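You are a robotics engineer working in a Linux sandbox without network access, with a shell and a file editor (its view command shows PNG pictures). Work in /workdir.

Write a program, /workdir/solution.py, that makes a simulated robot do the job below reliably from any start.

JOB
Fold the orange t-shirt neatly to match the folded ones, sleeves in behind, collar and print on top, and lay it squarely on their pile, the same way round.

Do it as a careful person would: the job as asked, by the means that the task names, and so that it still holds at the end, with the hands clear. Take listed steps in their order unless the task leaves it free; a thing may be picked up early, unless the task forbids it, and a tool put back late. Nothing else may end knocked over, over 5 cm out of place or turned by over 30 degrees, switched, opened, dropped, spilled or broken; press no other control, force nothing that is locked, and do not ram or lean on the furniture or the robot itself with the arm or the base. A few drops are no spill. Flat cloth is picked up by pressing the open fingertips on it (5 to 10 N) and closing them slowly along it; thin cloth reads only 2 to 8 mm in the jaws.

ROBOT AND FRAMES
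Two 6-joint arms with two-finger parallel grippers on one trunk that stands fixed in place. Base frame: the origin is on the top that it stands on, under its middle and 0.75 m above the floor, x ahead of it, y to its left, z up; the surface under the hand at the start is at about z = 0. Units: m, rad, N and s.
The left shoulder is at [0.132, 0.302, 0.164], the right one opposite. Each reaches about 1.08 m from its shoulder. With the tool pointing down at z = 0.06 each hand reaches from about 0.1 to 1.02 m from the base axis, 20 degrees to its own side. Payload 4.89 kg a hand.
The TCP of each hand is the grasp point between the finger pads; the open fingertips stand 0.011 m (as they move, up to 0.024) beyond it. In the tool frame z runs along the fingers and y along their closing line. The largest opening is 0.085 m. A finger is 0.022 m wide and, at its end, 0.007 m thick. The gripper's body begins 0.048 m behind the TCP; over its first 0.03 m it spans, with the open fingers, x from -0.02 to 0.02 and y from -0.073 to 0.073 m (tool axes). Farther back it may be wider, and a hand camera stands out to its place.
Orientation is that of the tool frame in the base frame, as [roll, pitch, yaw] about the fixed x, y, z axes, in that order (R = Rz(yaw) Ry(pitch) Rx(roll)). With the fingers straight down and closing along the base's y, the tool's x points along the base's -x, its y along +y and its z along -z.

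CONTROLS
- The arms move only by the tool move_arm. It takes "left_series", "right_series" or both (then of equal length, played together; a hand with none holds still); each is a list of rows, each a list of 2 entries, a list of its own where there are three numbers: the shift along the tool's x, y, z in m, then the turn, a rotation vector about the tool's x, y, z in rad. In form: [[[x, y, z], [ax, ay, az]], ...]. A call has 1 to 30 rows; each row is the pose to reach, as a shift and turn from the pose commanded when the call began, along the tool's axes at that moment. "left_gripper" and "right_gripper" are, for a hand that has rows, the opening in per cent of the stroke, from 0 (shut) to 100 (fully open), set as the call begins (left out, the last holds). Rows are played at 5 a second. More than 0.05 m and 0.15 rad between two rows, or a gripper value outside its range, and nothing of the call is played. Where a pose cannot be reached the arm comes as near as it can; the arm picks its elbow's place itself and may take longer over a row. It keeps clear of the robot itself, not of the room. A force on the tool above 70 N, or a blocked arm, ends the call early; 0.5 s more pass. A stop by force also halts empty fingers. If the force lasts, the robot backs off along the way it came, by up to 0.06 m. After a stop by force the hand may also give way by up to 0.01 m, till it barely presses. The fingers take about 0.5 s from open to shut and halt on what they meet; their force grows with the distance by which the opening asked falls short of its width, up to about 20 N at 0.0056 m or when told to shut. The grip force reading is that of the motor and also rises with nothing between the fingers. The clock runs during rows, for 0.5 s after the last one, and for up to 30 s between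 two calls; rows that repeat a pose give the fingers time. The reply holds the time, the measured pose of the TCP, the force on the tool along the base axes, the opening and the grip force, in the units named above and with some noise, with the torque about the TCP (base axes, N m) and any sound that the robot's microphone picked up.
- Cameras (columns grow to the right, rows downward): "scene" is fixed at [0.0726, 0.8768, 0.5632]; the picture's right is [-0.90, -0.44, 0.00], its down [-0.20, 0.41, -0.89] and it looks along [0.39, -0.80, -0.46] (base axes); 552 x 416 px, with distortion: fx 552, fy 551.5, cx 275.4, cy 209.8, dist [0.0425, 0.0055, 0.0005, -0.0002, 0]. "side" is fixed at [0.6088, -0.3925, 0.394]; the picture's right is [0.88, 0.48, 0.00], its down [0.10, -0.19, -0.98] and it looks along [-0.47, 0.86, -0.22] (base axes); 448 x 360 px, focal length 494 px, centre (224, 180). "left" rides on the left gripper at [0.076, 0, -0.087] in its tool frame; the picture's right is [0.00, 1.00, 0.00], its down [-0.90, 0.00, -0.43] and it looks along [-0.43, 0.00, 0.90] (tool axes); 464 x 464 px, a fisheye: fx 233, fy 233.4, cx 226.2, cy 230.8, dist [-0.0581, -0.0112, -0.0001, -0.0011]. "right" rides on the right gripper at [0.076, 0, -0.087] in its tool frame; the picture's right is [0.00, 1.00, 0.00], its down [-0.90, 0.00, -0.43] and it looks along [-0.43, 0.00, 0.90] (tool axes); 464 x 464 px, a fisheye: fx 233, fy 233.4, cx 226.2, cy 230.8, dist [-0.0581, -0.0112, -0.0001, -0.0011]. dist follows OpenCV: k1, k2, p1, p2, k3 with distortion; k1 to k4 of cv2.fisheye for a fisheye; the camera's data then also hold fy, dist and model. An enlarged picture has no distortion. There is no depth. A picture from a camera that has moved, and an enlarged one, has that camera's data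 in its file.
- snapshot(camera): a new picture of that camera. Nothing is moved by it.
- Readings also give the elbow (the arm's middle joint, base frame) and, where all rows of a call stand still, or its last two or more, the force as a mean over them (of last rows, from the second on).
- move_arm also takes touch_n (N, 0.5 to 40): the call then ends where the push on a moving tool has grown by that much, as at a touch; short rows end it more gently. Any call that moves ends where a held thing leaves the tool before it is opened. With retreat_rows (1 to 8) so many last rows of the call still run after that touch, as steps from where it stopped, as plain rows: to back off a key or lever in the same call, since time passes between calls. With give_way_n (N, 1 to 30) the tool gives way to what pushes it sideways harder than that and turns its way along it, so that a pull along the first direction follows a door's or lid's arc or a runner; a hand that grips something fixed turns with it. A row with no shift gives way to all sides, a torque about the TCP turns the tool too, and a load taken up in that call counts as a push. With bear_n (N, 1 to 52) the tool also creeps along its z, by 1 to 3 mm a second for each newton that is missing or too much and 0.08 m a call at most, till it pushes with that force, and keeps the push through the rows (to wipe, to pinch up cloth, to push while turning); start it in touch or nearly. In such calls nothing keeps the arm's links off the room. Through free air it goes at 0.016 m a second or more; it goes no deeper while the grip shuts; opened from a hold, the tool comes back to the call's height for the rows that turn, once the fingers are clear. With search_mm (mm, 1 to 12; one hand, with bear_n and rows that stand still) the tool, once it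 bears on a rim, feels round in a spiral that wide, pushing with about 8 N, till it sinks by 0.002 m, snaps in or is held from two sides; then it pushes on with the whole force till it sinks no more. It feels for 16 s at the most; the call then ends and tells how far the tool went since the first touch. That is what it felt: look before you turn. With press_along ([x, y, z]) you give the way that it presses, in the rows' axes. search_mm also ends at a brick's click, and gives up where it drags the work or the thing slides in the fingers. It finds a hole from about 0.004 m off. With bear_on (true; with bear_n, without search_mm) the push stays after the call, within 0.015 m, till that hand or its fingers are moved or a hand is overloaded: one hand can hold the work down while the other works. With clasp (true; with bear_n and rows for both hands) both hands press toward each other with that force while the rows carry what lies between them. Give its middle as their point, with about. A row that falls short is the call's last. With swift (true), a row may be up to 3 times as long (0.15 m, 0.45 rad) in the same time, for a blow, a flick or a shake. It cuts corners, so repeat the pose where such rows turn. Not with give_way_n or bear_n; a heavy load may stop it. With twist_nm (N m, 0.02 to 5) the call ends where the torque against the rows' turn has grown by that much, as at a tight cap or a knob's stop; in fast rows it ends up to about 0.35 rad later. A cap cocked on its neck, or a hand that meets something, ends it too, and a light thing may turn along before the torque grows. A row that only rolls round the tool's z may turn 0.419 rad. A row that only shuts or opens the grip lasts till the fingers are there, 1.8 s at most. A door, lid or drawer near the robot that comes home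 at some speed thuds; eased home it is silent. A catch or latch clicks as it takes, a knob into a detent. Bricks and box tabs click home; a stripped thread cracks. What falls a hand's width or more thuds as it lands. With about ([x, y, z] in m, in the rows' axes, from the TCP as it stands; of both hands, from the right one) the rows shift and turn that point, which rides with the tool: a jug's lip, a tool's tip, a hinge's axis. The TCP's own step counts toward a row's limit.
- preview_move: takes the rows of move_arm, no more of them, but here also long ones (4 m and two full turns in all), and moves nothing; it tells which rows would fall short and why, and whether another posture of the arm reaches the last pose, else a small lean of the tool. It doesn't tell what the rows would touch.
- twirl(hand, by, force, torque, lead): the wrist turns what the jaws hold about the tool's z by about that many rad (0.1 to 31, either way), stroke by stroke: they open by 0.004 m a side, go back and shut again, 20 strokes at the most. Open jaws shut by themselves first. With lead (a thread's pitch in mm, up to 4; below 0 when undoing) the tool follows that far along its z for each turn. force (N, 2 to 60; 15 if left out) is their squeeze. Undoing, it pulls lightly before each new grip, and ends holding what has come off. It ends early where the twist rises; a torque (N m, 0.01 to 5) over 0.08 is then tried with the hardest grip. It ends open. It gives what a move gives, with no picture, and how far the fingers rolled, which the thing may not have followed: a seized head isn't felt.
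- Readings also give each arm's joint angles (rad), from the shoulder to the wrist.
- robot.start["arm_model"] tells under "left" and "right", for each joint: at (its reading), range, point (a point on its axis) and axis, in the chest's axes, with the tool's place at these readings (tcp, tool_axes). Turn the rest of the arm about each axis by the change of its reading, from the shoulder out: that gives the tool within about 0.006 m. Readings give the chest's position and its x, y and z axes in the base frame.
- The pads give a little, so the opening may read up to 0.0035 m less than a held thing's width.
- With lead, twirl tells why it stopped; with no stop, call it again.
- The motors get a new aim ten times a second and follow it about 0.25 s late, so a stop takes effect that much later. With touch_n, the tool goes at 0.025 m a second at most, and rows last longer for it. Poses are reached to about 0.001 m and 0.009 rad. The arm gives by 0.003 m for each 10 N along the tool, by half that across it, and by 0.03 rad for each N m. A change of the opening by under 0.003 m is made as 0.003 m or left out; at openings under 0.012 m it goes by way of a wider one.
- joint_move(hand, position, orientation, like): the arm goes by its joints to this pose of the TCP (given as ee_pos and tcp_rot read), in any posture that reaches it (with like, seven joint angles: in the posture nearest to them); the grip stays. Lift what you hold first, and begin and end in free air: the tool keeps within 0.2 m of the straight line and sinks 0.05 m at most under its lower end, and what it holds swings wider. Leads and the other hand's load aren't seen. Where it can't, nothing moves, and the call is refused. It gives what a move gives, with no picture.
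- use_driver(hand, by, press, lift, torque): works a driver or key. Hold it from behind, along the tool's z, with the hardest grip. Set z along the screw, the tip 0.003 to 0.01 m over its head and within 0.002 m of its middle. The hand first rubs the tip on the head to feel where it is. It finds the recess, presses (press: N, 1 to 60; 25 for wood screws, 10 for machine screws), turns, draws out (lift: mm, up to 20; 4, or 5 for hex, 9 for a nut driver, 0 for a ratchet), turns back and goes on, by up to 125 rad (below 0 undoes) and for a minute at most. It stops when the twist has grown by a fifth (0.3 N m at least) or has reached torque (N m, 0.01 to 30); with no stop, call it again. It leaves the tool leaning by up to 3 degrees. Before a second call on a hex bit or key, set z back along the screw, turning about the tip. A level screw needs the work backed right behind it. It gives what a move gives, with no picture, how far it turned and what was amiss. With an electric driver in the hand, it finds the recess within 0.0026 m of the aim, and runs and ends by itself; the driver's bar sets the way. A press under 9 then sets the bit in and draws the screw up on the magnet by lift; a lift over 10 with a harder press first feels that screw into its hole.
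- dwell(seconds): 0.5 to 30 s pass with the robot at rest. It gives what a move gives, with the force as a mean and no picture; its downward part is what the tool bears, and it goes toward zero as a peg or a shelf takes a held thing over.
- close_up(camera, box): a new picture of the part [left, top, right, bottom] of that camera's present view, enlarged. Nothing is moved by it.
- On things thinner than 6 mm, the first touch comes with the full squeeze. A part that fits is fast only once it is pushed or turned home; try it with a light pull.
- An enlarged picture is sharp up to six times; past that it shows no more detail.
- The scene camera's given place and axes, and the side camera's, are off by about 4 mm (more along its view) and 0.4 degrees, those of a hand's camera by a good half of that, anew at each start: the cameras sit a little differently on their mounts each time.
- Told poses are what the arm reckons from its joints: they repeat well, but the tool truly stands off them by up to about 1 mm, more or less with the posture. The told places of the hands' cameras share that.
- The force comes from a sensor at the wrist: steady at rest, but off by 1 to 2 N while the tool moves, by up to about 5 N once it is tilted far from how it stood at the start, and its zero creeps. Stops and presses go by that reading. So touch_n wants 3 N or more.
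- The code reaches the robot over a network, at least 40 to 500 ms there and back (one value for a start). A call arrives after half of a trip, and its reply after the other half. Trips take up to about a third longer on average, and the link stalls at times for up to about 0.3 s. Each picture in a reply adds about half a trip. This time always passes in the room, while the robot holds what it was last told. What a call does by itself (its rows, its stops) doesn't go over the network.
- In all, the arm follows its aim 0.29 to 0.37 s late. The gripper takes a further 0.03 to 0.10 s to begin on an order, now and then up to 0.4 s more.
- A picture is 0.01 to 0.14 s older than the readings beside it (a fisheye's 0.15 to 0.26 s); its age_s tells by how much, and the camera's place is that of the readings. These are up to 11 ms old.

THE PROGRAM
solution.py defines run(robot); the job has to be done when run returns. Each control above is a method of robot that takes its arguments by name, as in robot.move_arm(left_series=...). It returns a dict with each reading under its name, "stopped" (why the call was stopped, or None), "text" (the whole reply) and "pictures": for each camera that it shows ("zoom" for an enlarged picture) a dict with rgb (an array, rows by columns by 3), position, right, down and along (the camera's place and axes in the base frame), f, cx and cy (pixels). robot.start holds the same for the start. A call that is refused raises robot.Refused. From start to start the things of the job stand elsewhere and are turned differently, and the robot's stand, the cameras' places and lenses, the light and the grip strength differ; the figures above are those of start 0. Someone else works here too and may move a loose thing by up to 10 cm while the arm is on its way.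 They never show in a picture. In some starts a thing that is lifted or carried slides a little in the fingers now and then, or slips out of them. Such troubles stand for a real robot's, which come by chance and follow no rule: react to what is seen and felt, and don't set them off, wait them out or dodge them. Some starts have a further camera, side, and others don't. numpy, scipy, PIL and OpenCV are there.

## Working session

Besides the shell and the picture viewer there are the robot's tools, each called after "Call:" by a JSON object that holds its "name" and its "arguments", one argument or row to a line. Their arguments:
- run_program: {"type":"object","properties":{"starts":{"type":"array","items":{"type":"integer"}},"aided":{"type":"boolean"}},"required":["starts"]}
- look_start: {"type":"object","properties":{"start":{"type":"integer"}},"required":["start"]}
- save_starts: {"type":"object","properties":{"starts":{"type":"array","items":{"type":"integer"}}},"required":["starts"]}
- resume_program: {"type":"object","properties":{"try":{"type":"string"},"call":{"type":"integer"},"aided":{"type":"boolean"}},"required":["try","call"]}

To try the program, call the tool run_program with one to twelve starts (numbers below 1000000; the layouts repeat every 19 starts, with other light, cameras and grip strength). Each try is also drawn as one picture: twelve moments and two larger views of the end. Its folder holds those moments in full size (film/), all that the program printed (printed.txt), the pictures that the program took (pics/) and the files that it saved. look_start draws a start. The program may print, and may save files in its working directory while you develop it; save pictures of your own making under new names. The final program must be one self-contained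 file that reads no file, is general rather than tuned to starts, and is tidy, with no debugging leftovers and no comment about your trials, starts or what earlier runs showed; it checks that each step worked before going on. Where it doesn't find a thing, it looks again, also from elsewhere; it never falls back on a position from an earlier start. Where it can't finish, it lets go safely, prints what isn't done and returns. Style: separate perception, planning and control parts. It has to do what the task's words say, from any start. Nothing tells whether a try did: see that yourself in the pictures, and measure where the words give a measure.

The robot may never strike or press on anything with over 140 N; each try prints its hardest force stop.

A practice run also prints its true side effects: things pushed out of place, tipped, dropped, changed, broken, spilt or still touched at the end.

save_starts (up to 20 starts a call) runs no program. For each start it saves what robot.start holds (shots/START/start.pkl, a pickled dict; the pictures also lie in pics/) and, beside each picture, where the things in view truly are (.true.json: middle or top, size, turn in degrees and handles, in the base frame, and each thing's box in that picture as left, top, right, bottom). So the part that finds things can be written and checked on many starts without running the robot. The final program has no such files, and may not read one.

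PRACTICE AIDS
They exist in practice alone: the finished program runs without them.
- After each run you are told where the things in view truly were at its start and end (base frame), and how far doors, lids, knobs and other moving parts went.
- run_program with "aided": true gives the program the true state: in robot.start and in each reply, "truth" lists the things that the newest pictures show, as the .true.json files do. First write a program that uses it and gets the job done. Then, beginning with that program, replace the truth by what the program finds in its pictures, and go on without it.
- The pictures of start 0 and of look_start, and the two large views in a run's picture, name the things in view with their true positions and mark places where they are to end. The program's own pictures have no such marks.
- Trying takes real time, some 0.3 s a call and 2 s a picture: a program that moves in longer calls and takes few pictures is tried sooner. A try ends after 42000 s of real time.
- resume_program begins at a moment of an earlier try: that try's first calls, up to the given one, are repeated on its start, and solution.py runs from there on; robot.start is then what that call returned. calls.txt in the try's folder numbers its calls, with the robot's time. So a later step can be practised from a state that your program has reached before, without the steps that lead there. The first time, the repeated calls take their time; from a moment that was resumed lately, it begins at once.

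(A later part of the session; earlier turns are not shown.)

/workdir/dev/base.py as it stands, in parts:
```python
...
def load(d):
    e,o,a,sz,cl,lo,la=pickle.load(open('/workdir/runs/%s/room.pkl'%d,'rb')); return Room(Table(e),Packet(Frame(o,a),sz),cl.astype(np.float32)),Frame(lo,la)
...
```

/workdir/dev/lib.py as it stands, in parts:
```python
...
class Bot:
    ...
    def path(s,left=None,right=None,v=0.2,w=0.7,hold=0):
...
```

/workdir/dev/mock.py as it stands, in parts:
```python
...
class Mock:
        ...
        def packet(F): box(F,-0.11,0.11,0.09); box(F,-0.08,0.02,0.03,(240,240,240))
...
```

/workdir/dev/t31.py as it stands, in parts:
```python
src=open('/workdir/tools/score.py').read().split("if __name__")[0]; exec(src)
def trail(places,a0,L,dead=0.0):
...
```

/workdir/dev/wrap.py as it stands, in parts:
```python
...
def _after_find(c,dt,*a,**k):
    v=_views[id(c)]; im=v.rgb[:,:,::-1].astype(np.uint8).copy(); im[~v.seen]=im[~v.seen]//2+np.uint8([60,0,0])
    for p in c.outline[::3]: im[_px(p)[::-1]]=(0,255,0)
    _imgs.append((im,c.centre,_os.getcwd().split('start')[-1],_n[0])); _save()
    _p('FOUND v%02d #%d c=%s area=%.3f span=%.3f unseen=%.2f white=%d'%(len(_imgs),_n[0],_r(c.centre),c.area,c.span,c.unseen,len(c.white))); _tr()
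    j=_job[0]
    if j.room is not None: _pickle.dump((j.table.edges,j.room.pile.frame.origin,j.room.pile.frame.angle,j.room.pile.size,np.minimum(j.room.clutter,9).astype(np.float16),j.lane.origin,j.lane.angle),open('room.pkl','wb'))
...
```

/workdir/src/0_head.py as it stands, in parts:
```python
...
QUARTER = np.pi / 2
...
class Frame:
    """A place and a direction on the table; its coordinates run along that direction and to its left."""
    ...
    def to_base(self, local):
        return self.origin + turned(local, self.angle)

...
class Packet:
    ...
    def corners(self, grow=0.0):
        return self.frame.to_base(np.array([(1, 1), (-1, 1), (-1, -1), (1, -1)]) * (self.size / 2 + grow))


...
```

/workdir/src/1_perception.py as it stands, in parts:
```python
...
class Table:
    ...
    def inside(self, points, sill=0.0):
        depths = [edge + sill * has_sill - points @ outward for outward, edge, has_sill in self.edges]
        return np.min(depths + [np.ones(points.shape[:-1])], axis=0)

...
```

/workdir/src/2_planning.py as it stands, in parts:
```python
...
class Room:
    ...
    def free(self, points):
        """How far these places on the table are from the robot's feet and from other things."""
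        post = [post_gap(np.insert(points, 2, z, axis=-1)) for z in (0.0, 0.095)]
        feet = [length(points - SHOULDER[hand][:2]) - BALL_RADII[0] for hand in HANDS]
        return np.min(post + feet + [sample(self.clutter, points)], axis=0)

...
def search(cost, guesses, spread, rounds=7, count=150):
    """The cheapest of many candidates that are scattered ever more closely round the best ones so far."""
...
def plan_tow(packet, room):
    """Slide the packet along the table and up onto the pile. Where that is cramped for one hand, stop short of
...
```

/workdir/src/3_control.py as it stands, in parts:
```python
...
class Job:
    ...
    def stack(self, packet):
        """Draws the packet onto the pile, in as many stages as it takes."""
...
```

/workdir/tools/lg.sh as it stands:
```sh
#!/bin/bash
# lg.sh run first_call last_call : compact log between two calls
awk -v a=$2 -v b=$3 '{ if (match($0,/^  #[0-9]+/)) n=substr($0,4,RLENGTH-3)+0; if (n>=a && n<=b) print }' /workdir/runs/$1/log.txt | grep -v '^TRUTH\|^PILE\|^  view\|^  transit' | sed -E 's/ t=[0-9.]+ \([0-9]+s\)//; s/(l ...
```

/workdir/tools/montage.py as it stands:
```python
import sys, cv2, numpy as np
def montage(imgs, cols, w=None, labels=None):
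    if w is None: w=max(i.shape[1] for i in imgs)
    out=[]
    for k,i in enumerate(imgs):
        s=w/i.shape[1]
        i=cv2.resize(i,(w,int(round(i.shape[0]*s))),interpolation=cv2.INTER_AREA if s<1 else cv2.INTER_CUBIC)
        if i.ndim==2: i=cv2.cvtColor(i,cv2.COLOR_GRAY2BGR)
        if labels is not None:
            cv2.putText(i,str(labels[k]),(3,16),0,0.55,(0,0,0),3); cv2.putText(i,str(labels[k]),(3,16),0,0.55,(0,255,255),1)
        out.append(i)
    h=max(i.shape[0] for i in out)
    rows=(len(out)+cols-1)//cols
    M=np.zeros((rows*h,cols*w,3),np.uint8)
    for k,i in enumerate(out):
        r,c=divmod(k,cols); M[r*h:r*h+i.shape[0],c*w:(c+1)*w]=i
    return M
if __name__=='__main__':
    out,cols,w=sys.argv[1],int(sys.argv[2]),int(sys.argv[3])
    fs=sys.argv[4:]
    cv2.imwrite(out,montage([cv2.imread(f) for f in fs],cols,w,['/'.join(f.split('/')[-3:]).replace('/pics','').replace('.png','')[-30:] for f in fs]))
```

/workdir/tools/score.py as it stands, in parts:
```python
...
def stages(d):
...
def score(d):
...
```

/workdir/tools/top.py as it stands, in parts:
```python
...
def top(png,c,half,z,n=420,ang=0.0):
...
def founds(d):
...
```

```bash
cd /workdir; export OMP_NUM_THREADS=1 OPENBLAS_NUM_THREADS=1; cat tools/top.py | head -40; python tools/top.py 200 5 28 runs/024_start292
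```

```text
# top.py px first last dirs... : high resolution top-down crops of the pictures behind the FOUND lines -> viz/a.png
import sys,re,json,glob,cv2,numpy as np
sys.path.insert(0,'/workdir/tools')
from montage import montage
def top(png,c,half,z,n=420,ang=0.0):
    j=json.load(open(png[:-4]+'.json'))
    im=cv2.imread(png); u=np.linspace(half,-half,n); A,B=np.meshgrid(u,u,indexing='ij')
    X=c[0]+A*np.cos(ang)-B*np.sin(ang); Y=c[1]+A*np.sin(ang)+B*np.cos(ang)
    P=np.dstack([X,Y,np.full_like(X,z)])-np.array(j['position'])
    x,y,zz=P@np.array(j['right']),P@np.array(j['down']),P@np.array(j['along'])
    r=np.hypot(x,y)+1e-9; a=np.arctan2(r,zz); s=a*np.polyval([*j.get('dist',[0,0,0,0])[::-1],1.0],a**2)/r
    if j.get('model')!='fisheye': s=1/zz
    return cv2.remap(im,(j['cx']+j['f']*s*x).astype(np.float32),(j['cy']+j.get('fy',j['f'])*s*y).astype(np.float32),cv2.INTER_CUBIC)
def founds(d):
    L=list(open(d+'/log.txt')); res=[]
    pics=sorted(p for p in glob.glob(d+'/pics/*.png') if not p.split('/')[-1].startswith('000'))
    snaps=[int(l.split()[0]) for l in open(d+'/calls.txt') if 'snapshot' in l or 'close_up' in l]
    off=0
    m=re.search(r'RESUMED (\d+)',''.join(L))
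    if m: off=int(m[1])
    snaps=snaps[len(snaps)-len(pics):]
    for i,l in enumerate(L):
        m=re.match(r'FOUND v(\d+) #(\d+) c=\[(.*?), (.*?)\] area=(\S+) span=(\S+)',l)
        if m and int(m[2])+off in snaps:
            ang=0.0; z=0.005
            for x in L[i+1:i+6]:
                if x.startswith('FOUND'): break
                f=re.match(r'FIT .*\] (\S+) misfit (\S+)',x)
                if f and float(f[2])<0.04: ang=np.radians(float(f[1]))
                f=re.match(r'PACKET \(\[.*?\], (\S+),',x)
                if f: ang=np.radians(float(f[1]))
                f=re.match(r'TRUTH c \[.*?, .*?, (.*?)\]',x)
                if f: z=float(f[1])
            res.append(dict(v=int(m[1]),png=pics[snaps.index(int(m[2])+off)],c=(float(m[3]),float(m[4])),span=float(m[6]),ang=ang,z=z,call=int(m[2])+off))
    return res
if __name__=='__main__':
    w,a,b=map(int,sys.argv[1:4]); rows=[]
    for d in sys.argv[4:]:
        F=founds(d); F=F[a:b] if b else F[a:]; row=[]
        for f in F:
```

View /workdir/viz/a.png

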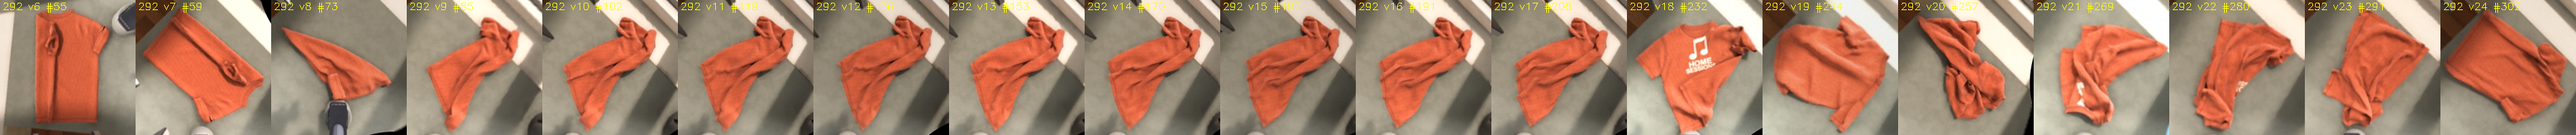

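```bash
cd /workdir; export OMP_NUM_THREADS=1 OPENBLAS_NUM_THREADS=1; sed -n 40,60p tools/top.py; echo 293; tools/lg.sh 024_start293 85 96 170; echo 299; tools/lg.sh 024_start299 74 90 170
cat > tools/seq.py <<'EOF'
# seq.py px cols run:first:last ... : top-down crops in the lane's direction, as a grid -> viz/a.png
import sys,re,cv2,numpy as np
sys.path.insert(0,'/workdir/tools')
from top import top,founds,montage
w,cols=int(sys.argv[1]),int(sys.argv[2]); ims=[]
for a in sys.argv[3:]:
    d,sel=a.split(':'); d='/workdir/runs/'+d; L=open(d+'/log.txt').read(); m=re.search(r'LANE \[(.*?), (.*?)\] (\S+)',L); ang=np.radians(float(m[3]))
    want=[v for p in sel.split(',') for v in range(int(p.split('-')[0]),int(p.split('-')[-1])+1)]
    for f in founds(d):
        if f['v'] not in want: continue
        half=max(0.17,f['span']/2+0.02); im=top(f['png'],f['c'],half,f['z'],w,ang)
        nxt=L.split('FOUND v%02d'%f['v'])[1].split('FOUND')[0]; st=re.search(r'STEP plan_(\w+)',nxt)
        for h,x,y in re.findall(r' ([lr]) \[(\S+), (\S+)\] yaw',nxt):
            p=np.array([float(x),float(y)])-f['c']; u,v=p@(np.cos(ang),np.sin(ang)),p@(-np.sin(ang),np.cos(ang))
            cv2.circle(im,(int(w/2-v/half*w/2),int(w/2-u/half*w/2)),4,(255,0,255) if h=='l' else (255,0,0),-1)
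        cv2.putText(im,'%s v%d %s'%(d.split('start')[-1],f['v'],st[1][:6] if st else ''),(3,14),0,0.5,(0,255,255),1); ims.append(im)
cv2.imwrite('/workdir/viz/a.png',montage(ims,cols,w))
EOF
python tools/seq.py 220 7 024_start292:7-10,17-24 024_start294:7-19 024_start290:4-13
```

```text
        for f in F:
            im=top(f['png'],f['c'],max(0.16,f['span']/2+0.02),f['z'],w,f['ang'])
            cv2.putText(im,'%s v%d #%d'%(d.split('start')[-1],f['v'],f['call']),(3,14),0,0.5,(0,255,255),1); row.append(im)
        rows.append(row)
    n=max(map(len,rows)); ims=[]
    for r in rows: ims+=r+[np.zeros((w,w,3),np.uint8)]*(n-len(r))
    cv2.imwrite('/workdir/viz/a.png',montage(ims,n,w))
293
 #86 n=17 g=58.8 l [0.146,-0.044,0.419] o=0.0499 F=[0.2,0.1,-0.4] r [-0.126,-0.306,0.118] o=0.0508 F=[-0.2,-0.8,1.5] 
 #88 n=3 g=58.8 r [-0.124,-0.305,0.028] o=0.0508 F=[0.8,-1.0,3.7] 
 #89 n=1 bear_n=6.0 r [-0.124,-0.305,0.027] o=0.0508 F=[0.9,-2.3,6.8] 
 #90 n=1 g=0.0 r [-0.124,-0.304,0.03] o=0.0036 F=[2.0,-0.8,7.9] 
 #91 n=30 r [-0.219,-0.109,0.111] o=0.0036 F=[-0.2,-1.1,0.0] 
 #92 n=3 r [-0.271,-0.041,0.082] o=0.0036 F=[0.0,-1.4,1.0] 
 #93 n=1 g=58.8 r [-0.271,-0.041,0.082] o=0.0499 F=[-1.0,-0.2,0.8] 
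 #94 n=3 r [-0.286,-0.026,0.182] o=0.0499 F=[-0.6,-0.8,-0.4] 
 #95 n=7 g=58.8 l [0.146,-0.044,0.419] o=0.0499 F=[0.3,0.1,-0.2] r [-0.155,-0.07,0.318] o=0.0499 F=[-1.1,-0.7,0.0] 
FOUND v11 #96 c=[-0.22,-0.086] area=0.043 span=0.277 unseen=0.00 white=1672
PACKET ([-0.22,-0.086],-44.6,[0.231,0.192])
299
 #75 n=3 g=58.8 r [0.378,-0.019,0.026] o=0.0513 F=[0.3,-0.5,8.3] 
 #76 n=1 g=0.0 r [0.378,-0.019,0.029] o=0.0061 F=[-0.8,1.4,11.1] 
FORCE drop plan_tow 22 30
 #77 n=30 r [-0.08,-0.191,0.052] o=0.0048 F=[0.4,-0.8,0.0] 
 #78 n=3 r [-0.12,-0.132,0.112] o=0.0044 F=[-0.3,-0.7,-0.5] 
 #79 n=2 g=47.1 r [-0.12,-0.132,0.111] o=0.0405 F=[-0.2,-0.8,-0.5] 
 #80 n=1 r [-0.119,-0.133,0.141] o=0.0405 F=[-0.5,-0.1,-0.5] 
 #81 n=1 g=0.0 r [-0.119,-0.133,0.141] o=0.0000 F=[-0.4,0.1,-0.4] 
 #82 n=1 g=58.8 r [-0.119,-0.133,0.141] o=0.0503 F=[-0.4,0.0,-0.5] 
 #83 n=1 r [-0.119,-0.134,0.179] o=0.0503 F=[0.4,-0.3,-0.2] 
 #84 n=7 g=58.8 l [0.573,0.295,0.418] o=0.0496 F=[0.1,0.5,0.5] r [0.005,-0.112,0.32] o=0.0503 F=[-0.4,-0.1,-0.4] 
FOUND v10 #85 c=[-0.086,-0.171] area=0.037 span=0.431 unseen=0.00 white=1454
PACKET None
 #86 n=1 g=58.8 l [0.573,0.296,0.418] o=0.0496 F=[-0.2,0.4,0.9] r [0.005,-0.112,0.32] o=0.0503 F=[-0.5,-0.1,-0.5] 
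 #87 n=1 l [0.573,0.296,0.418] o=0.0496 F=[0.0,0.2,0.6] r [0.005,-0.112,0.32] o=0.0503 F=[-0.3,0.0,-0.5] 
```

View /workdir/viz/a.png

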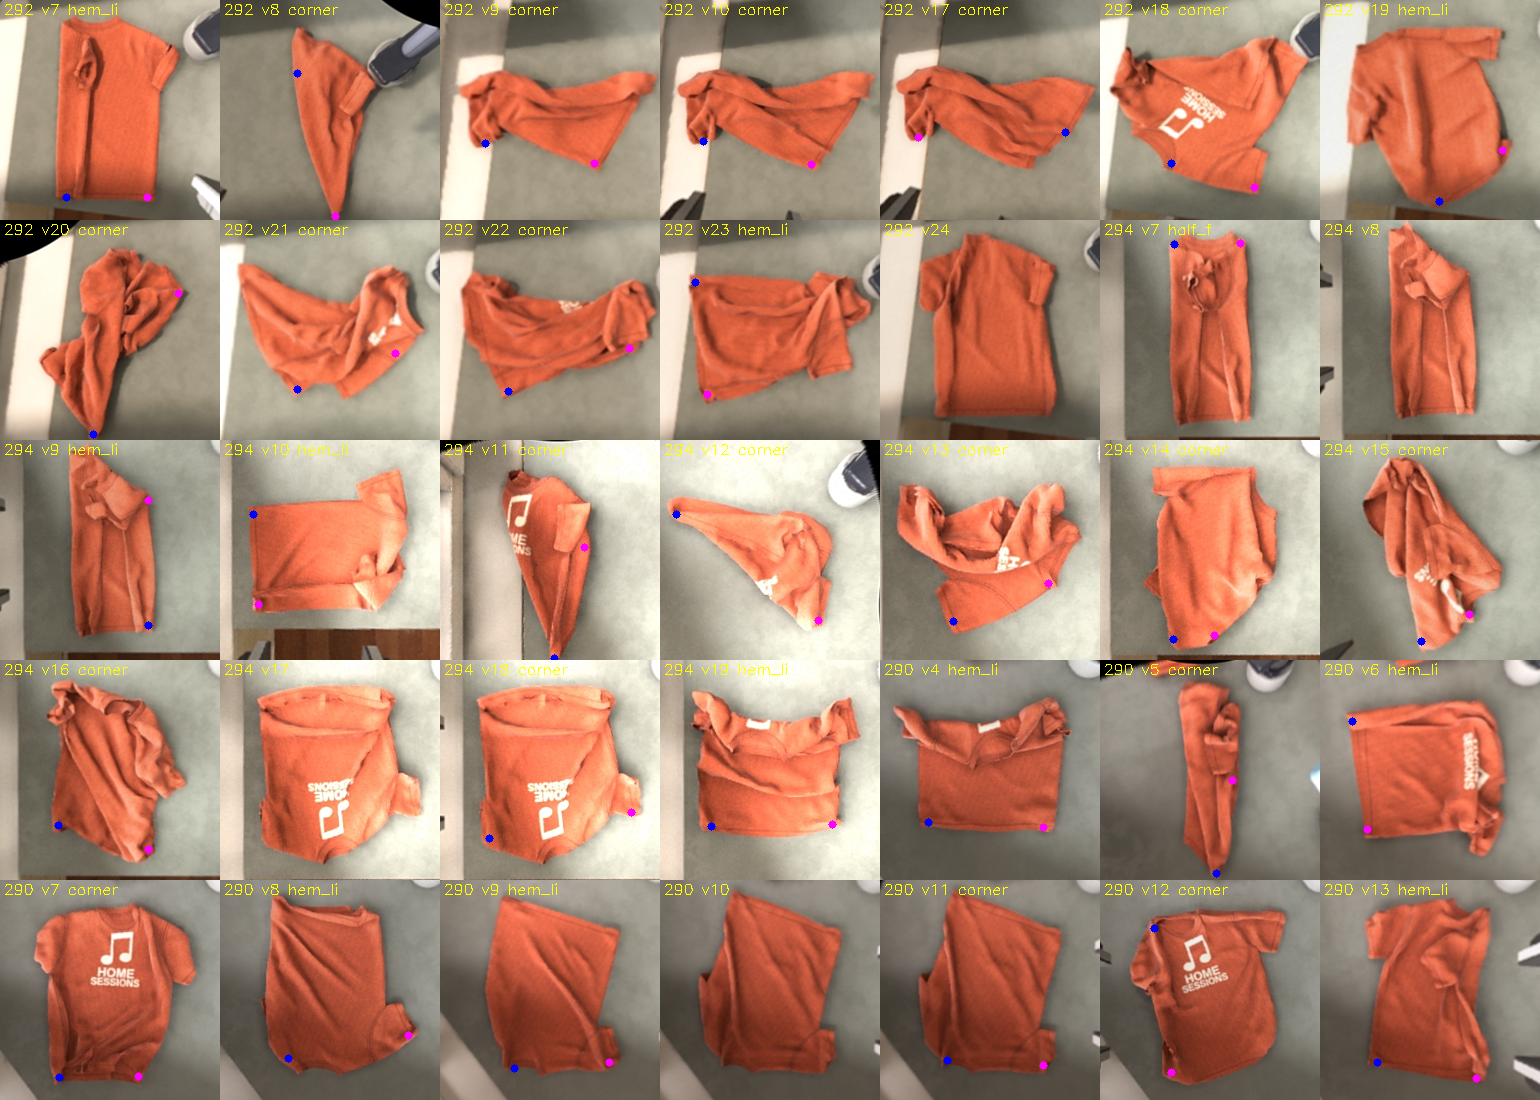

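```bash
cd /workdir; export OMP_NUM_THREADS=1 OPENBLAS_NUM_THREADS=1; tools/lg.sh 024_start289 42 80 190 | grep -v 'g=58.8\|g=35.3' | sed -E 's/F=\[[^]]*,([^],]*)\]/f\1/g'; python tools/seq.py 300 5 024_start289:5-9,11-12 024_start293:8,10,11 024_start297:12-14 024_start299:8,10
```

```text
 #43 n=13 g=41.2 l [0.606,0.094,0.116] o=0.0353 f-0.2 r [0.45,-0.123,0.116] o=0.0353 f1.0 
 #45 n=4 g=41.2 l [0.606,0.095,0.027] o=0.0356 f5.1 r [0.451,-0.131,0.029] o=0.0356 f6.4 
 #46 n=1 g=0.0 l [0.606,0.095,0.028] o=0.0068 f5.4 r [0.451,-0.131,0.03] o=0.0032 f5.5 
 #47 n=11 l [0.565,0.134,0.037] o=0.0065 f0.7 r [0.356,-0.032,0.035] o=0.0029 f0.3 
 #49 n=3 l [0.551,0.147,0.136] o=0.0304 f0.1 r [0.341,-0.018,0.135] o=0.0295 f-0.6 
FOUND v06 #51 c=[0.378,0.063] area=0.105 span=0.468 unseen=0.00 white=0
FIT {1} [0.55,0.192] -132.4 misfit 0.016
STEP plan_side_fold after #51 t=143
CARRY cost 0.0 gap 0.096 cpu 0.1 l [0.424,-0.092] yaw 47 lean [0.0,0.0]
 #52 n=9 g=41.2 l [0.424,-0.093,0.117] o=0.0353 f0.2 r [0.123,-0.152,0.42] o=0.0347 f-0.1 
 #54 n=3 g=41.2 l [0.425,-0.093,0.029] o=0.0364 f11.2 
 #55 n=1 g=0.0 l [0.424,-0.093,0.029] o=0.0032 f7.7 
 #56 n=10 l [0.388,-0.059,0.033] o=0.0032 f2.6 
 #58 n=3 l [0.372,-0.045,0.132] o=0.0301 f0.1 
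FOUND v07 #60 c=[0.38,0.066] area=0.105 span=0.466 unseen=0.00 white=0
FIT {1} [0.55,0.194] -131.6 misfit 0.017
STEP plan_side_fold after #60 t=157
CARRY cost 1.3 gap 0.022 cpu 0.3 l [0.426,0.272] yaw 48 lean [0.0,0.0] r [0.182,0.099] yaw 48 lean [0.0,0.0]
 #61 n=11 g=41.2 l [0.428,0.272,0.116] o=0.0353 f-0.4 r [0.183,0.096,0.113] o=0.0347 f1.2 
 #63 n=3 g=41.2 l [0.427,0.271,0.026] o=0.0353 f4.4 r [0.184,0.095,0.026] o=0.0356 f10.5 
 #64 n=1 g=0.0 l [0.428,0.272,0.027] o=0.0056 f2.6 r [0.184,0.095,0.027] o=0.0032 f9.0 
 #65 n=10 l [0.505,0.202,0.036] o=0.0052 f-0.1 r [0.355,-0.056,0.035] o=0.0032 f2.7 
 #67 n=3 l [0.52,0.189,0.136] o=0.0304 f0.1 r [0.369,-0.069,0.135] o=0.0304 f-0.3 
FOUND v08 #69 c=[0.417,0.037] area=0.071 span=0.449 unseen=0.00 white=0
FIT {1,-1} [0.551,0.194] -130.2 misfit 0.017
STEP plan_half_fold after #69 t=171
CARRY cost 2.4 gap 0.028 cpu 4.0 r [0.353,-0.157] yaw 120 lean [-0.1,-0.06] l [0.235,-0.06] yaw -40 lean [-0.15,-0.03]
 #70 n=14 g=47.1 l [0.236,-0.061,0.116] o=0.0403 f0.0 r [0.351,-0.16,0.116] o=0.0403 f1.1 
 #72 n=3 g=47.1 l [0.236,-0.061,0.026] o=0.0403 f4.0 r [0.353,-0.158,0.027] o=0.0403 f3.9 
 #73 n=1 bear_n=6.0 r [0.353,-0.158,0.027] o=0.0409 f7.2 
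 #74 n=1 g=0.0 l [0.237,-0.06,0.028] o=0.0059 f3.9 r [0.352,-0.158,0.027] o=0.0040 f1.0 
 #75 n=18 l [0.47,0.221,0.048] o=0.0049 f0.7 r [0.588,0.115,0.043] o=0.0036 f0.4 
 #76 n=1 g=70.6 l [0.469,0.221,0.048] o=0.0608 f0.2 r [0.588,0.115,0.043] o=0.0605 f-0.4 
 #77 n=4 l [0.482,0.237,0.148] o=0.0608 f-0.2 r [0.601,0.132,0.147] o=0.0608 f0.0 
FOUND v09 #79 c=[0.485,0.118] area=0.036 span=0.260 unseen=0.00 white=1461
PACKET ([0.484,0.116],48.6,[0.194,0.182])
FOUND v10 #81 c=[-0.24,-0.012] area=0.036 span=0.251 unseen=0.00 white=1162
PACKET ([-0.241,-0.012],-50.8,[0.207,0.174])
STEP plan_tow after #81 t=201
CARRY cost 4.0 gap 0.033 cpu 0.4 l [0.425,0.05] yaw -41 lean [0.0,0.0]
```

View /workdir/viz/a.png

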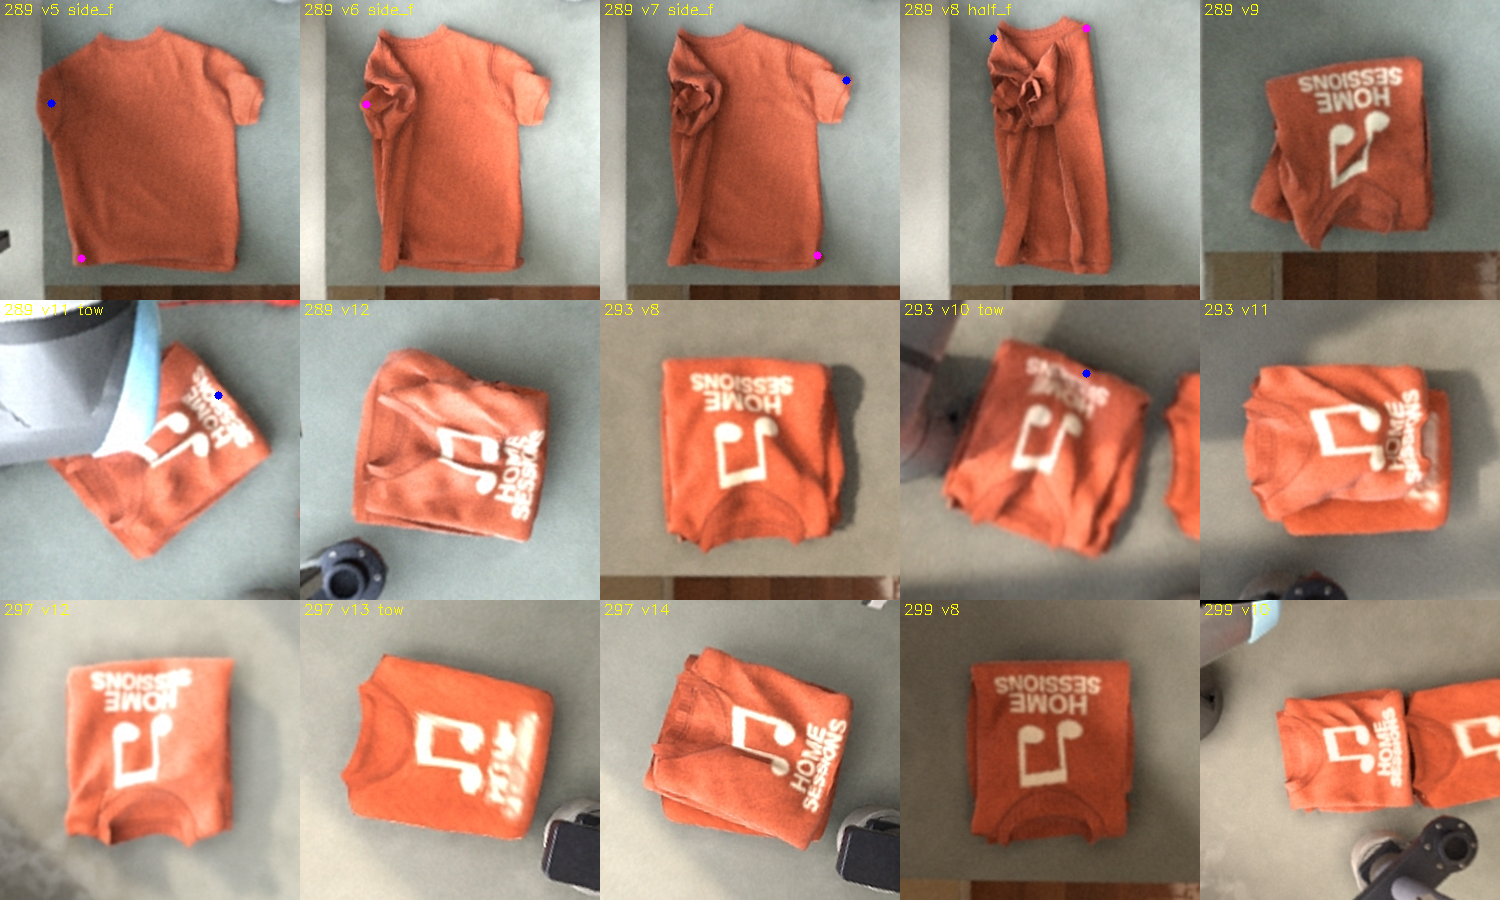

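```bash
cd /workdir; export OMP_NUM_THREADS=1 OPENBLAS_NUM_THREADS=1; grep -h '^FIT\|^TRUTH\|^LANE\|^TABLE' runs/024_start289/log.txt | sed -n '1,30p' | cut -c1-170 | tail -13
cat > dev/t41.py <<'EOF'
exec(open('/workdir/dev/base.py').read())
for p in sorted(glob.glob('/workdir/runs/02[0234]_start*')):
    P=[eval(l[5:])['centre'] for l in open(p+'/log.txt') if l.startswith('PILE')]; top=[c for c in P if c[2]>0.02]; bot=[c for c in P if c[2]<0.02]
    if len(top)>1: print(p.split('start')[1],'L%d'%(int(p.split('start')[1])%19),np.round(1000*(np.array(top[-1])-top[0])[:2]).astype(int),np.round(1000*(np.array(bot[-1])-bot[0])[:2]).astype(int) if bot else '',end='; ')
print()
d='024_start293'; F={f['v']:f for f in _top.founds('/workdir/runs/'+d)}; pics=sorted(glob.glob('/workdir/runs/%s/pics/*.png'%d)); print([p.split('/')[-1] for p in pics[-6:]])
ims=[_top.top(p,(-0.15,-0.16),0.24,0.035,330,np.radians(-45)) for p in pics[-5:]]
ims=[ims[0]]+ims[2:]+[cv2.resize(cv2.imread(f)[:,40:-40],(330,330)) for f in sorted(glob.glob('/workdir/runs/%s/film/*.png'%d))[-1:]]
cv2.imwrite('/workdir/viz/a.png',np.hstack(ims))
EOF
python dev/t41.py; ls runs/024_start293/film | tail -3; grep -n 'move_arm' runs/024_start293/calls.txt | tail -8 | cut -c1-60
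```

```text
TRUTH c [0.395, 0.041, 0.005] own [[0.417, 0.292, 0.002], [0.603, 0.089, 0.001], [0.441, -0.101, 0.001], [0.182, 0.097, 0.009]] neck [0.278, -0.114, 0.002] open 0.86 top 
FIT () [0.536, 0.196] -133.2 misfit 0.021
FIT () [0.536, 0.196] -133.3 misfit 0.021
TRUTH c [0.386, 0.05, 0.008] own [[0.42, 0.294, 0.002], [0.571, 0.107, 0.028], [0.425, -0.083, 0.023], [0.182, 0.097, 0.009]] neck [0.283, -0.117, 0.002] open 0.71 top 0.
FIT {1} [0.55, 0.192] -132.4 misfit 0.016
TRUTH c [0.386, 0.049, 0.008] own [[0.417, 0.291, 0.002], [0.587, 0.109, 0.006], [0.401, -0.061, 0.024], [0.182, 0.097, 0.01]] neck [0.285, -0.119, 0.002] open 0.71 top 0
FIT {1} [0.55, 0.194] -131.6 misfit 0.017
TRUTH c [0.411, 0.028, 0.01] own [[0.506, 0.218, 0.019], [0.585, 0.112, 0.005], [0.413, -0.07, 0.026], [0.355, -0.055, 0.035]] neck [0.29, -0.123, 0.002] open 0.48 top 0.
FIT {1, -1} [0.551, 0.194] -130.2 misfit 0.017
TRUTH c [0.48, 0.114, 0.017] own [[0.506, 0.214, 0.019], [0.585, 0.108, 0.002], [0.498, 0.045, 0.034], [0.472, 0.104, 0.008]] neck [0.541, 0.178, 0.008] open 0.25 top 0.0
TRUTH c [0.48, 0.114, 0.017] own [[0.506, 0.214, 0.019], [0.585, 0.108, 0.002], [0.498, 0.045, 0.034], [0.472, 0.104, 0.008]] neck [0.541, 0.178, 0.008] open 0.25 top 0.0
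TRUTH c [-0.075, -0.241, 0.016] own [[0.029, -0.203, 0.02], [0.03, -0.344, 0.003], [-0.13, -0.294, 0.031], [-0.087, -0.242, 0.007]] neck [0.014, -0.26, 0.008] open 0.28 t
TRUTH c [-0.242, -0.008, 0.056] own [[-0.142, -0.063, 0.061], [-0.272, -0.156, 0.006], [-0.321, -0.011, 0.071], [-0.249, 0.001, 0.049]] neck [-0.205, -0.082, 0.047] open 
105 L10 [0 0] [0 0]; 112 L17 [0 0] [0 0]; 118 L4 [0 0] [0 0]; 120 L6 [0 0] [0 0]; 121 L7 [-26   8] [-8  2]; 127 L13 [0 0] [0 0]; 84 L8 [0 0] [0 0]; 85 L9 [-60  23] [-24   8]; 88 L12 [-12   0] [-2  0]; 91 L15 [0 0] [0 0]; 95 L0 [0 0] [0 0]; 152 L0 [-8  3] [-1  0]; 153 L1 [-1  0] [0 0]; 156 L4 [-14  16] [-7 12]; 174 L3 [0 0] [0 0]; 179 L8 [-7  6] [-1  1]; 181 L10 [-1  1] [0 0]; 197 L7 [0 0] [0 0]; 203 L13 [0 0] [0 0]; 206 L16 [0 0] [0 0]; 221 L12 [0 0] [0 0]; 226 L17 [0 0] [0 0]; 247 L0 [0 0] [0 0]; 250 L3 [0 0] [0 0]; 254 L7 [0 0] [0 0]; 259 L12 [-2  0] [-1  0]; 261 L14 [-1  0] [0 0]; 268 L2 [0 0] [0 0]; 270 L4 [0 0] [0 0]; 274 L8 [0 0] [0 0]; 283 L17 [-6  3] [0 0]; 284 L18 [0 0] [0 0]; 285 L0 [-1  0] [0 0]; 287 L2 [0 0] [0 0]; 288 L3 [0 0] [0 0]; 289 L4 [0 0] [0 0]; 290 L5 [-7  5] [-1  1]; 293 L8 [-11  31] [-1  2]; 294 L9 [-1  0] [0 0]; 297 L12 [2 1] [0 0]; 298 L13 [0 0] [0 0]; 299 L14 [0 0] [0 0]; 300 L15 [0 1] [0 0]; 
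['095_left.png', '103_right.png', '106_right.png', '108_right.png', '110_right.png', '121_right.png']
09_190s.png
10_231s.png
11_249s.png
88:88 230.9 s move_arm
89:89 232.2 s move_arm
90:90 234.1 s move_arm
91:91 241.1 s move_arm
92:92 242.8 s move_arm
93:93 244.5 s move_arm
94:94 246.1 s move_arm
95:95 248.6 s move_arm
```

View /workdir/viz/a.png

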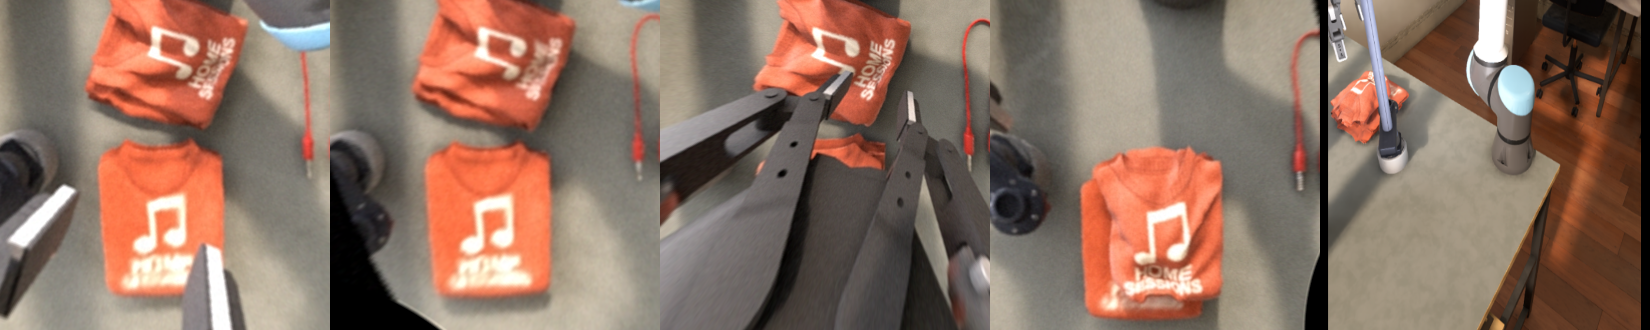

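```bash
cd /workdir; ls runs | sed 's/_start/:/' | awk -F: '{a[$1]=a[$1]" "$2} END{for(k in a) print k a[k]}' | sort | cut -c1-90; for r in runs/00[5-9]_* runs/01[0-7]_*; do f=$r/solution.py; [ -f $f ] && echo "$(basename $r | cut -c1-3) $(grep -n -i 'hang\|tow\|onto the pile\|def stack\|def carry_packet' $f | head -4 | cut -c1-150 | tr '\n' '|')"; done | sort -u -k1,1
```

```text
002 4
003 4
004 0
005 0 17 4
006 0
007 0 12 16 5
008 0 12 13 16 19 24 31 32 35 38 43 5
009 38
010 38
011 38
012 38
013 38
014 38
015 0 1 2 3 4 5 6 7 8 9
016 10 11 12 13 14 15 16 17 18
017 0
018 57 58 60 62 63 64 65 69 70 72 73 74
019 0 1
020 105 112 118 120 121 127 84 85 88 91 95 98
021 0 1 5
022 152 153 156 174 179 181 197 203 206 221 224 226
023 247 250 254 258 259 261 268 270 274 281 283 284
024 285 287 288 289 290 292 293 294 297 298 299 300
005 
006 
007 
008 10:    y0=drag-90 if startno()%2==0 else drag-45; y1=y0-drag   # drag toward +x|
009 
010 
011 
012 
013 
014 
015 
016 
017 
```

```bash
cd /workdir; for r in 011_start38 012_start38 013_start38 014_start38; do echo "== $r"; tail -32 runs/$r/solution.py | cut -c1-210 | tail -22; done 2>/dev/null | head -110
```

```text
== 011_start38
    p=look('f2'); c=blob(p,B,0.006,(0.4,0.08)); cc,a,l,w=rect(c,0); print(cc,a,l,w)
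    u,v=u2(a),u2(a+90); hem=(c@u).min(); mid=cc@v
    T={}
    for h,s in(('left',1),('right',-1)):
        y=mid+s*(w/2-0.018); e=(c@u)[abs(c@v-y)<0.004].max()
        T[h]=(*((e-0.008)*u+y*v),down(a-90*s))
    b.go(**{h:[((t[0],t[1],0.15),t[2])] for h,t in T.items()},v=0.24,w=0.74)
    grab2(b,T,o=0.04,z0=0.003); b.snap('left'); b.snap('right'); b.snap('side')
    P={}
    for h,t in T.items():
        q=np.array(t[:2]); q=q+u*(hem+0.002-q@u)
        P[h]=arc(b.p[h],(*q,0.045),0.17,t[2],Rz(a)@Ry(-30)@Rz(-a)@t[2],18)
    b.play(P); b.snap('side'); b.snap('left'); b.snap('right')
    b.grip(n=1,left=40,right=40)
    b.go(**{h:[b.p[h]+[-0.015,0,0.015],b.p[h]+[-0.02,0,0.06],(b.p[h]+[0.08,0,0.14],T[h][2])] for h in T},v=0.24)
    p=look('f3',0.36); c=blob(p,B,0.015,(0.3,0.08)); cc,a,l,w=rect(c,180); print(cc,a,l,w)
    u,v=u2(a),u2(a+90); e=(c@u)[abs(c@v-cc@v)<0.01].max(); g=(e-0.008)*u+(cc@v)*v; Lg=e-0.008-(c@u).min()
    Rg=down(a-90)
    b.go(right=[((*g,0.15),Rg)],v=0.24,w=0.74,grip={'right':60})
    b.go(right=[(*g,0.05)],v=0.24); b.go(right=[(*g,0.015)],v=0.05,touch_n=6); b.snap('right'); b.snap('side')
    b.play({'right':[(b.p['right'],Rg)]},{'right':0},bear_n=6); b.snap('right'); b.snap('side')
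    b.go(right=[(*(g-0.05*u),0.12),(*(g-0.16*u),0.24),(*(g-0.18*u),0.34)],v=0.2,hold=2); b.snap('side'); b.snap('right'); b.snap('scene'); tr(b)
== 012_start38
import sys
sys.path.insert(0,'/workdir/dev')
from lib import *
from arm import clear
def plan():
    pc,pa=np.array([0.114,-0.225]),-20.5; u=u2(pa); f=pc-0.109*u; L=0.2
    def Rt(t): return Rz(pa)@Ry(t)@Rz(-pa)@down(pa-90)
    W=[((*(f+0.01*u),0.30),Rt(0))]
    for t in np.linspace(5,85,12):
        a=np.radians(t); W.append(((*(f+u*L*np.sin(a)),0.06+0.2*np.cos(a)),Rt(t*0.5)))
    return W,u
@logged
def run(robot):
    b=Bot(robot); print(b.last['right_joint angles']); W,u=plan()
    b.go(right=[((0.28,-0.06,0.34),down(0)),((0.12,-0.16,0.33),down(-80)),W[0]],v=0.2,w=0.7,hold=2); print(b.last['right_joint angles'])
    b.snap('right'); b.snap('side'); b.snap('scene'); b.go(left=[((0.4,0.1,0.25),down(60,-35))],v=0.24); b.snap('left')
    b.go(right=W[1:6],v=0.2); b.snap('left'); b.go(right=W[6:],v=0.2); b.snap('left'); b.snap('right'); tr(b)
    b.grip(n=1,right=40)
    b.go(right=[b.p['right']+[*(0.04*u),0.02],((0.3,-0.2,0.2),down(-90)),((0.27,-0.17,0.33),down(0))],v=0.24)
    b.grip(n=1,right=100); p=b.snap('right'); PB=(-0.05,0.32,-0.4,-0.03,0.001); savefig('pile',p,PB,0.06); b.snap('left'); tr(b)
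if __name__=='__main__':
    for w in plan()[0]: print(np.round(w[0],3),clear({'right':w}),w[1][:,2])
== 013_start38
from arm import clear
def plan():
    pc,pa=np.array([0.114,-0.225]),-20.5; u=u2(pa); f=pc-0.112*u+0.018*u
    def Rt(t): return Rz(pa)@Ry(-t)@Rz(-pa)@down(pa+90)
    W=[((*(f+u*d),z),Rt(t)) for d,z,t in ((0.27,0.29,0),(0.25,0.265,0),(0.18,0.225,0),(0.12,0.18,0),(0.06,0.13,5),(0.02,0.10,15),(0,0.085,20))]
    return W,u
@logged
def run(robot):
    b=Bot(robot); W,u=plan()
    g=np.array([0.373-0.008,0.084]); Rg=down(-92)
    b.go(right=[((*g,0.15),Rg)],left=[((0.62,0.3,0.2),down(40,-40))],v=0.24,w=0.74,grip={'right':70})
    b.go(right=[(*g,0.05)],v=0.24); b.go(right=[(*g,0.015)],v=0.05,touch_n=6); b.snap('right'); b.snap('side')
    b.play({'right':[(b.p['right'],Rg)]},{'right':0},bear_n=6); b.snap('right'); b.snap('side')
    b.go(right=[(g[0],g[1],0.10)],v=0.2); b.snap('side'); b.snap('left')
    b.go(right=[(g[0]-0.04,g[1],0.18),(g[0]-0.08,g[1],0.32)],v=0.2,hold=2); b.snap('side'); b.snap('left'); b.snap('scene'); tr(b)
    b.go(right=[((0.38,-0.1,0.32),down(-10)),W[0]],left=[((0.55,0.2,0.25),down(50,-40)),((0.4,0.1,0.25),down(60,-45))],v=0.2,w=0.7)
    b.go(right=W[1:4],v=0.15); b.snap('left'); b.go(right=W[4:],v=0.15); b.snap('left'); b.snap('right'); tr(b)
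    b.grip(n=1,right=50)
    b.go(right=[b.p['right']+[*(-0.02*u),0.04],((0.02,-0.17,0.25),down(70)),((0.27,-0.17,0.33),down(0))],v=0.24)
    b.grip(n=1,right=100); p=b.snap('right'); PB=(-0.05,0.32,-0.4,-0.03,0.001); savefig('pile',p,PB,0.06); b.snap('left'); tr(b)
if __name__=='__main__':
    for w in plan()[0]: print(np.round(w[0],3),clear({'right':w}),w[1][:,2])
== 014_start38
        d=(p-f)@u if i>n1-4 else 1
        z=np.interp(d,[0,0.04,0.12,0.24,0.33],[0.085,0.105,0.12,0.115,0.075]); z=min(z,0.03+0.02*(i+1))
        W.append((np.array([*p,z]),down(h+90)))
    return W,u,n1
@logged
def run(robot):
    b=Bot(robot); W,u,n1=plan()
    g=np.array([0.373-0.008,0.084]); Rg=down(88)
    b.go(right=[((*g,0.15),Rg),(*g,0.04)],v=0.24,w=0.74,grip={'right':60})
    b.go(right=[(*g,0.015)],v=0.05,touch_n=6)
    b.play({'right':[(b.p['right'],Rg)]},{'right':0},bear_n=6)
    b.play({'right':W[:5]}); b.snap('side')
    b.play({'right':W[5:12]}); b.snap('side')
    b.play({'right':W[12:n1]}); b.snap('right'); tr(b); print(b.last['right_joint angles'])
    b.go(left=[((0.4,0.1,0.25),down(70,-40))],v=0.24); b.snap('left')
    b.play({'right':W[n1:-5]}); b.snap('left');  b.play({'right':W[-5:]}); b.snap('left'); b.snap('right'); tr(b)
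    b.grip(n=1,right=50)
    b.go(right=[b.p['right']+[*(-0.01*u),0.04],(0.02,-0.17,0.25),(0.27,-0.17,0.33)],v=0.24)
    b.go(right=[((0.2,-0.2,0.33),down(-90))],v=0.24)
    b.grip(n=1,right=100); p=b.snap('right'); PB=(-0.05,0.32,-0.4,-0.03,0.001); savefig('pile',p,PB,0.06); b.snap('left'); tr(b)
if __name__=='__main__':
    for w in plan()[0][::2]: print(np.round(w[0],3),clear({'right':w}),np.degrees(np.arctan2(-w[1][1,0],-w[1][0,0])).round())
```

```bash
cd /workdir; python - <<'EOF'
import cv2,glob,numpy as np,sys
sys.path.insert(0,'tools'); from montage import montage
ims=[]
for r in ('012','013','014'):
    P=sorted(glob.glob('runs/%s_start38/pics/*.png'%r)); L=[p for p in P if 'left' in p or 'side' in p]
    sel=L[-6:-1]+glob.glob('runs/%s_start38/pile*.png'%r)[:1]
    print([s.split('/')[-1] for s in sel])
    for s in sel:
        im=cv2.imread(s); h,w=im.shape[:2]; m=min(h,w); ims.append(cv2.resize(im[(h-m)//2:(h+m)//2,(w-m)//2:(w+m)//2],(260,260)))
cv2.imwrite('viz/a.png',montage(ims,6,260))
EOF
```

```text
['126_side.png', '129_left.png', '131_left.png', '134_left.png']
['122_left.png', '124_side.png', '125_left.png', '130_left.png', '132_left.png']
['117_side.png', '119_side.png', '124_left.png', '126_left.png', '128_left.png']
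```

View /workdir/viz/a.png

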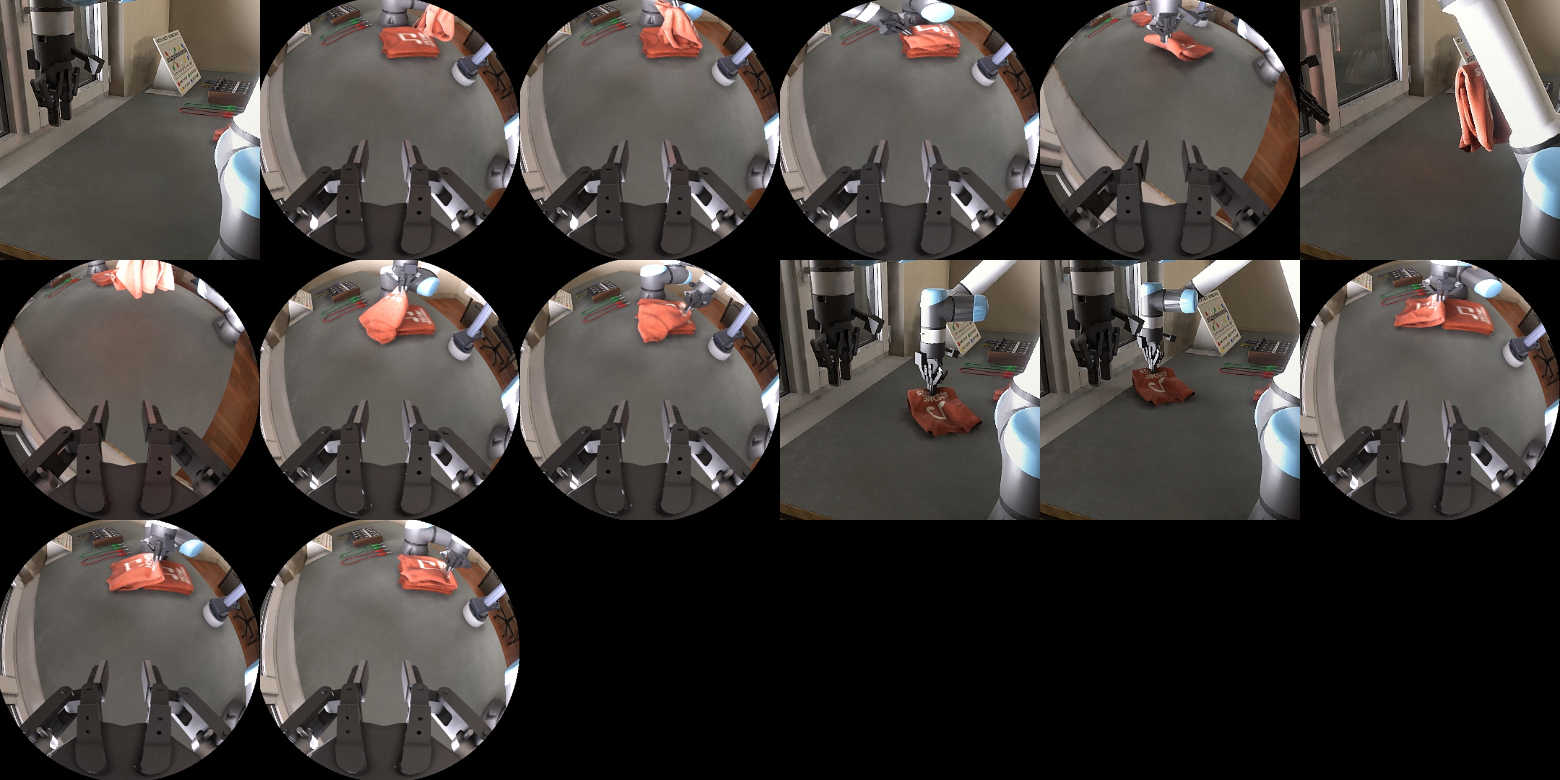

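```bash
cd /workdir; export OMP_NUM_THREADS=1 OPENBLAS_NUM_THREADS=1
cat > dev/t42.py <<'EOF'
exec(open('/workdir/tools/score.py').read().split("if __name__")[0])
def draw(room,packet,label,w=380):
    c=(room.pile.frame.origin*0.6+packet.frame.origin*0.4); half=0.42; px=lambda p:np.round(np.stack([w/2-(p[...,1]-c[1])/half*w/2,w/2-(p[...,0]-c[0])/half*w/2],-1)).astype(np.int32)
    u=np.linspace(half,-half,w); P=c+np.dstack(np.meshgrid(u,u,indexing='ij')); im=np.full((w,w,3),235,np.uint8); im[room.table.inside(P)<0]=170; im[room.free(P)<0]=60
    cv2.fillPoly(im,[px(room.pile.corners())],(90,150,250)); m=plan_tow(packet,room); T=m.options[0][0]
    for k in list(range(0,len(T),3))+[len(T)-1]:
        t=T[k]; F=Frame(t[:2],t[3]-QUARTER); col=(0,0,255) if t[2]>0.1 else (0,140,0) if t[2]>0.06 else (200,0,0)
        cv2.polylines(im,[px(F.to_base(np.array([(0.008,0.09),(0.008,-0.09),(-0.2,-0.09),(-0.2,0.09)])))],True,col,1)
    cv2.polylines(im,[px(T[:,:2])],False,(0,0,0),2)
    for o in m.options[1:]: cv2.circle(im,tuple(map(int,px(o[0][-1,:2]))),5,(255,0,255),-1)
    cv2.putText(im,label,(3,14),0,0.5,(0,0,0),1); return im
def sources(d):
    S=stages(d); H=[s for s in S if s[0]=='plan_half_fold' and s[2]]; W=[s for s in S if s[0]=='plan_tow' and s[2]][:-1]; room,_=load(d); room.pile=H[-1][2]
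    return room,[H[-2][2]]+[s[2] for s in W]
if __name__=='__main__':
    ims=[]
    for d in sys.argv[1:]:
        room,src=sources(d); ims+=[draw(room,p,d[9:]+' L%d'%(int(d[9:])%19)) for p in src]
    cv2.imwrite('/workdir/viz/a.png',montage(ims,4,380))
EOF
python dev/t42.py 024_start293 024_start288 024_start297 024_start290 024_start287 023_start254
```

```text
(no output)
```

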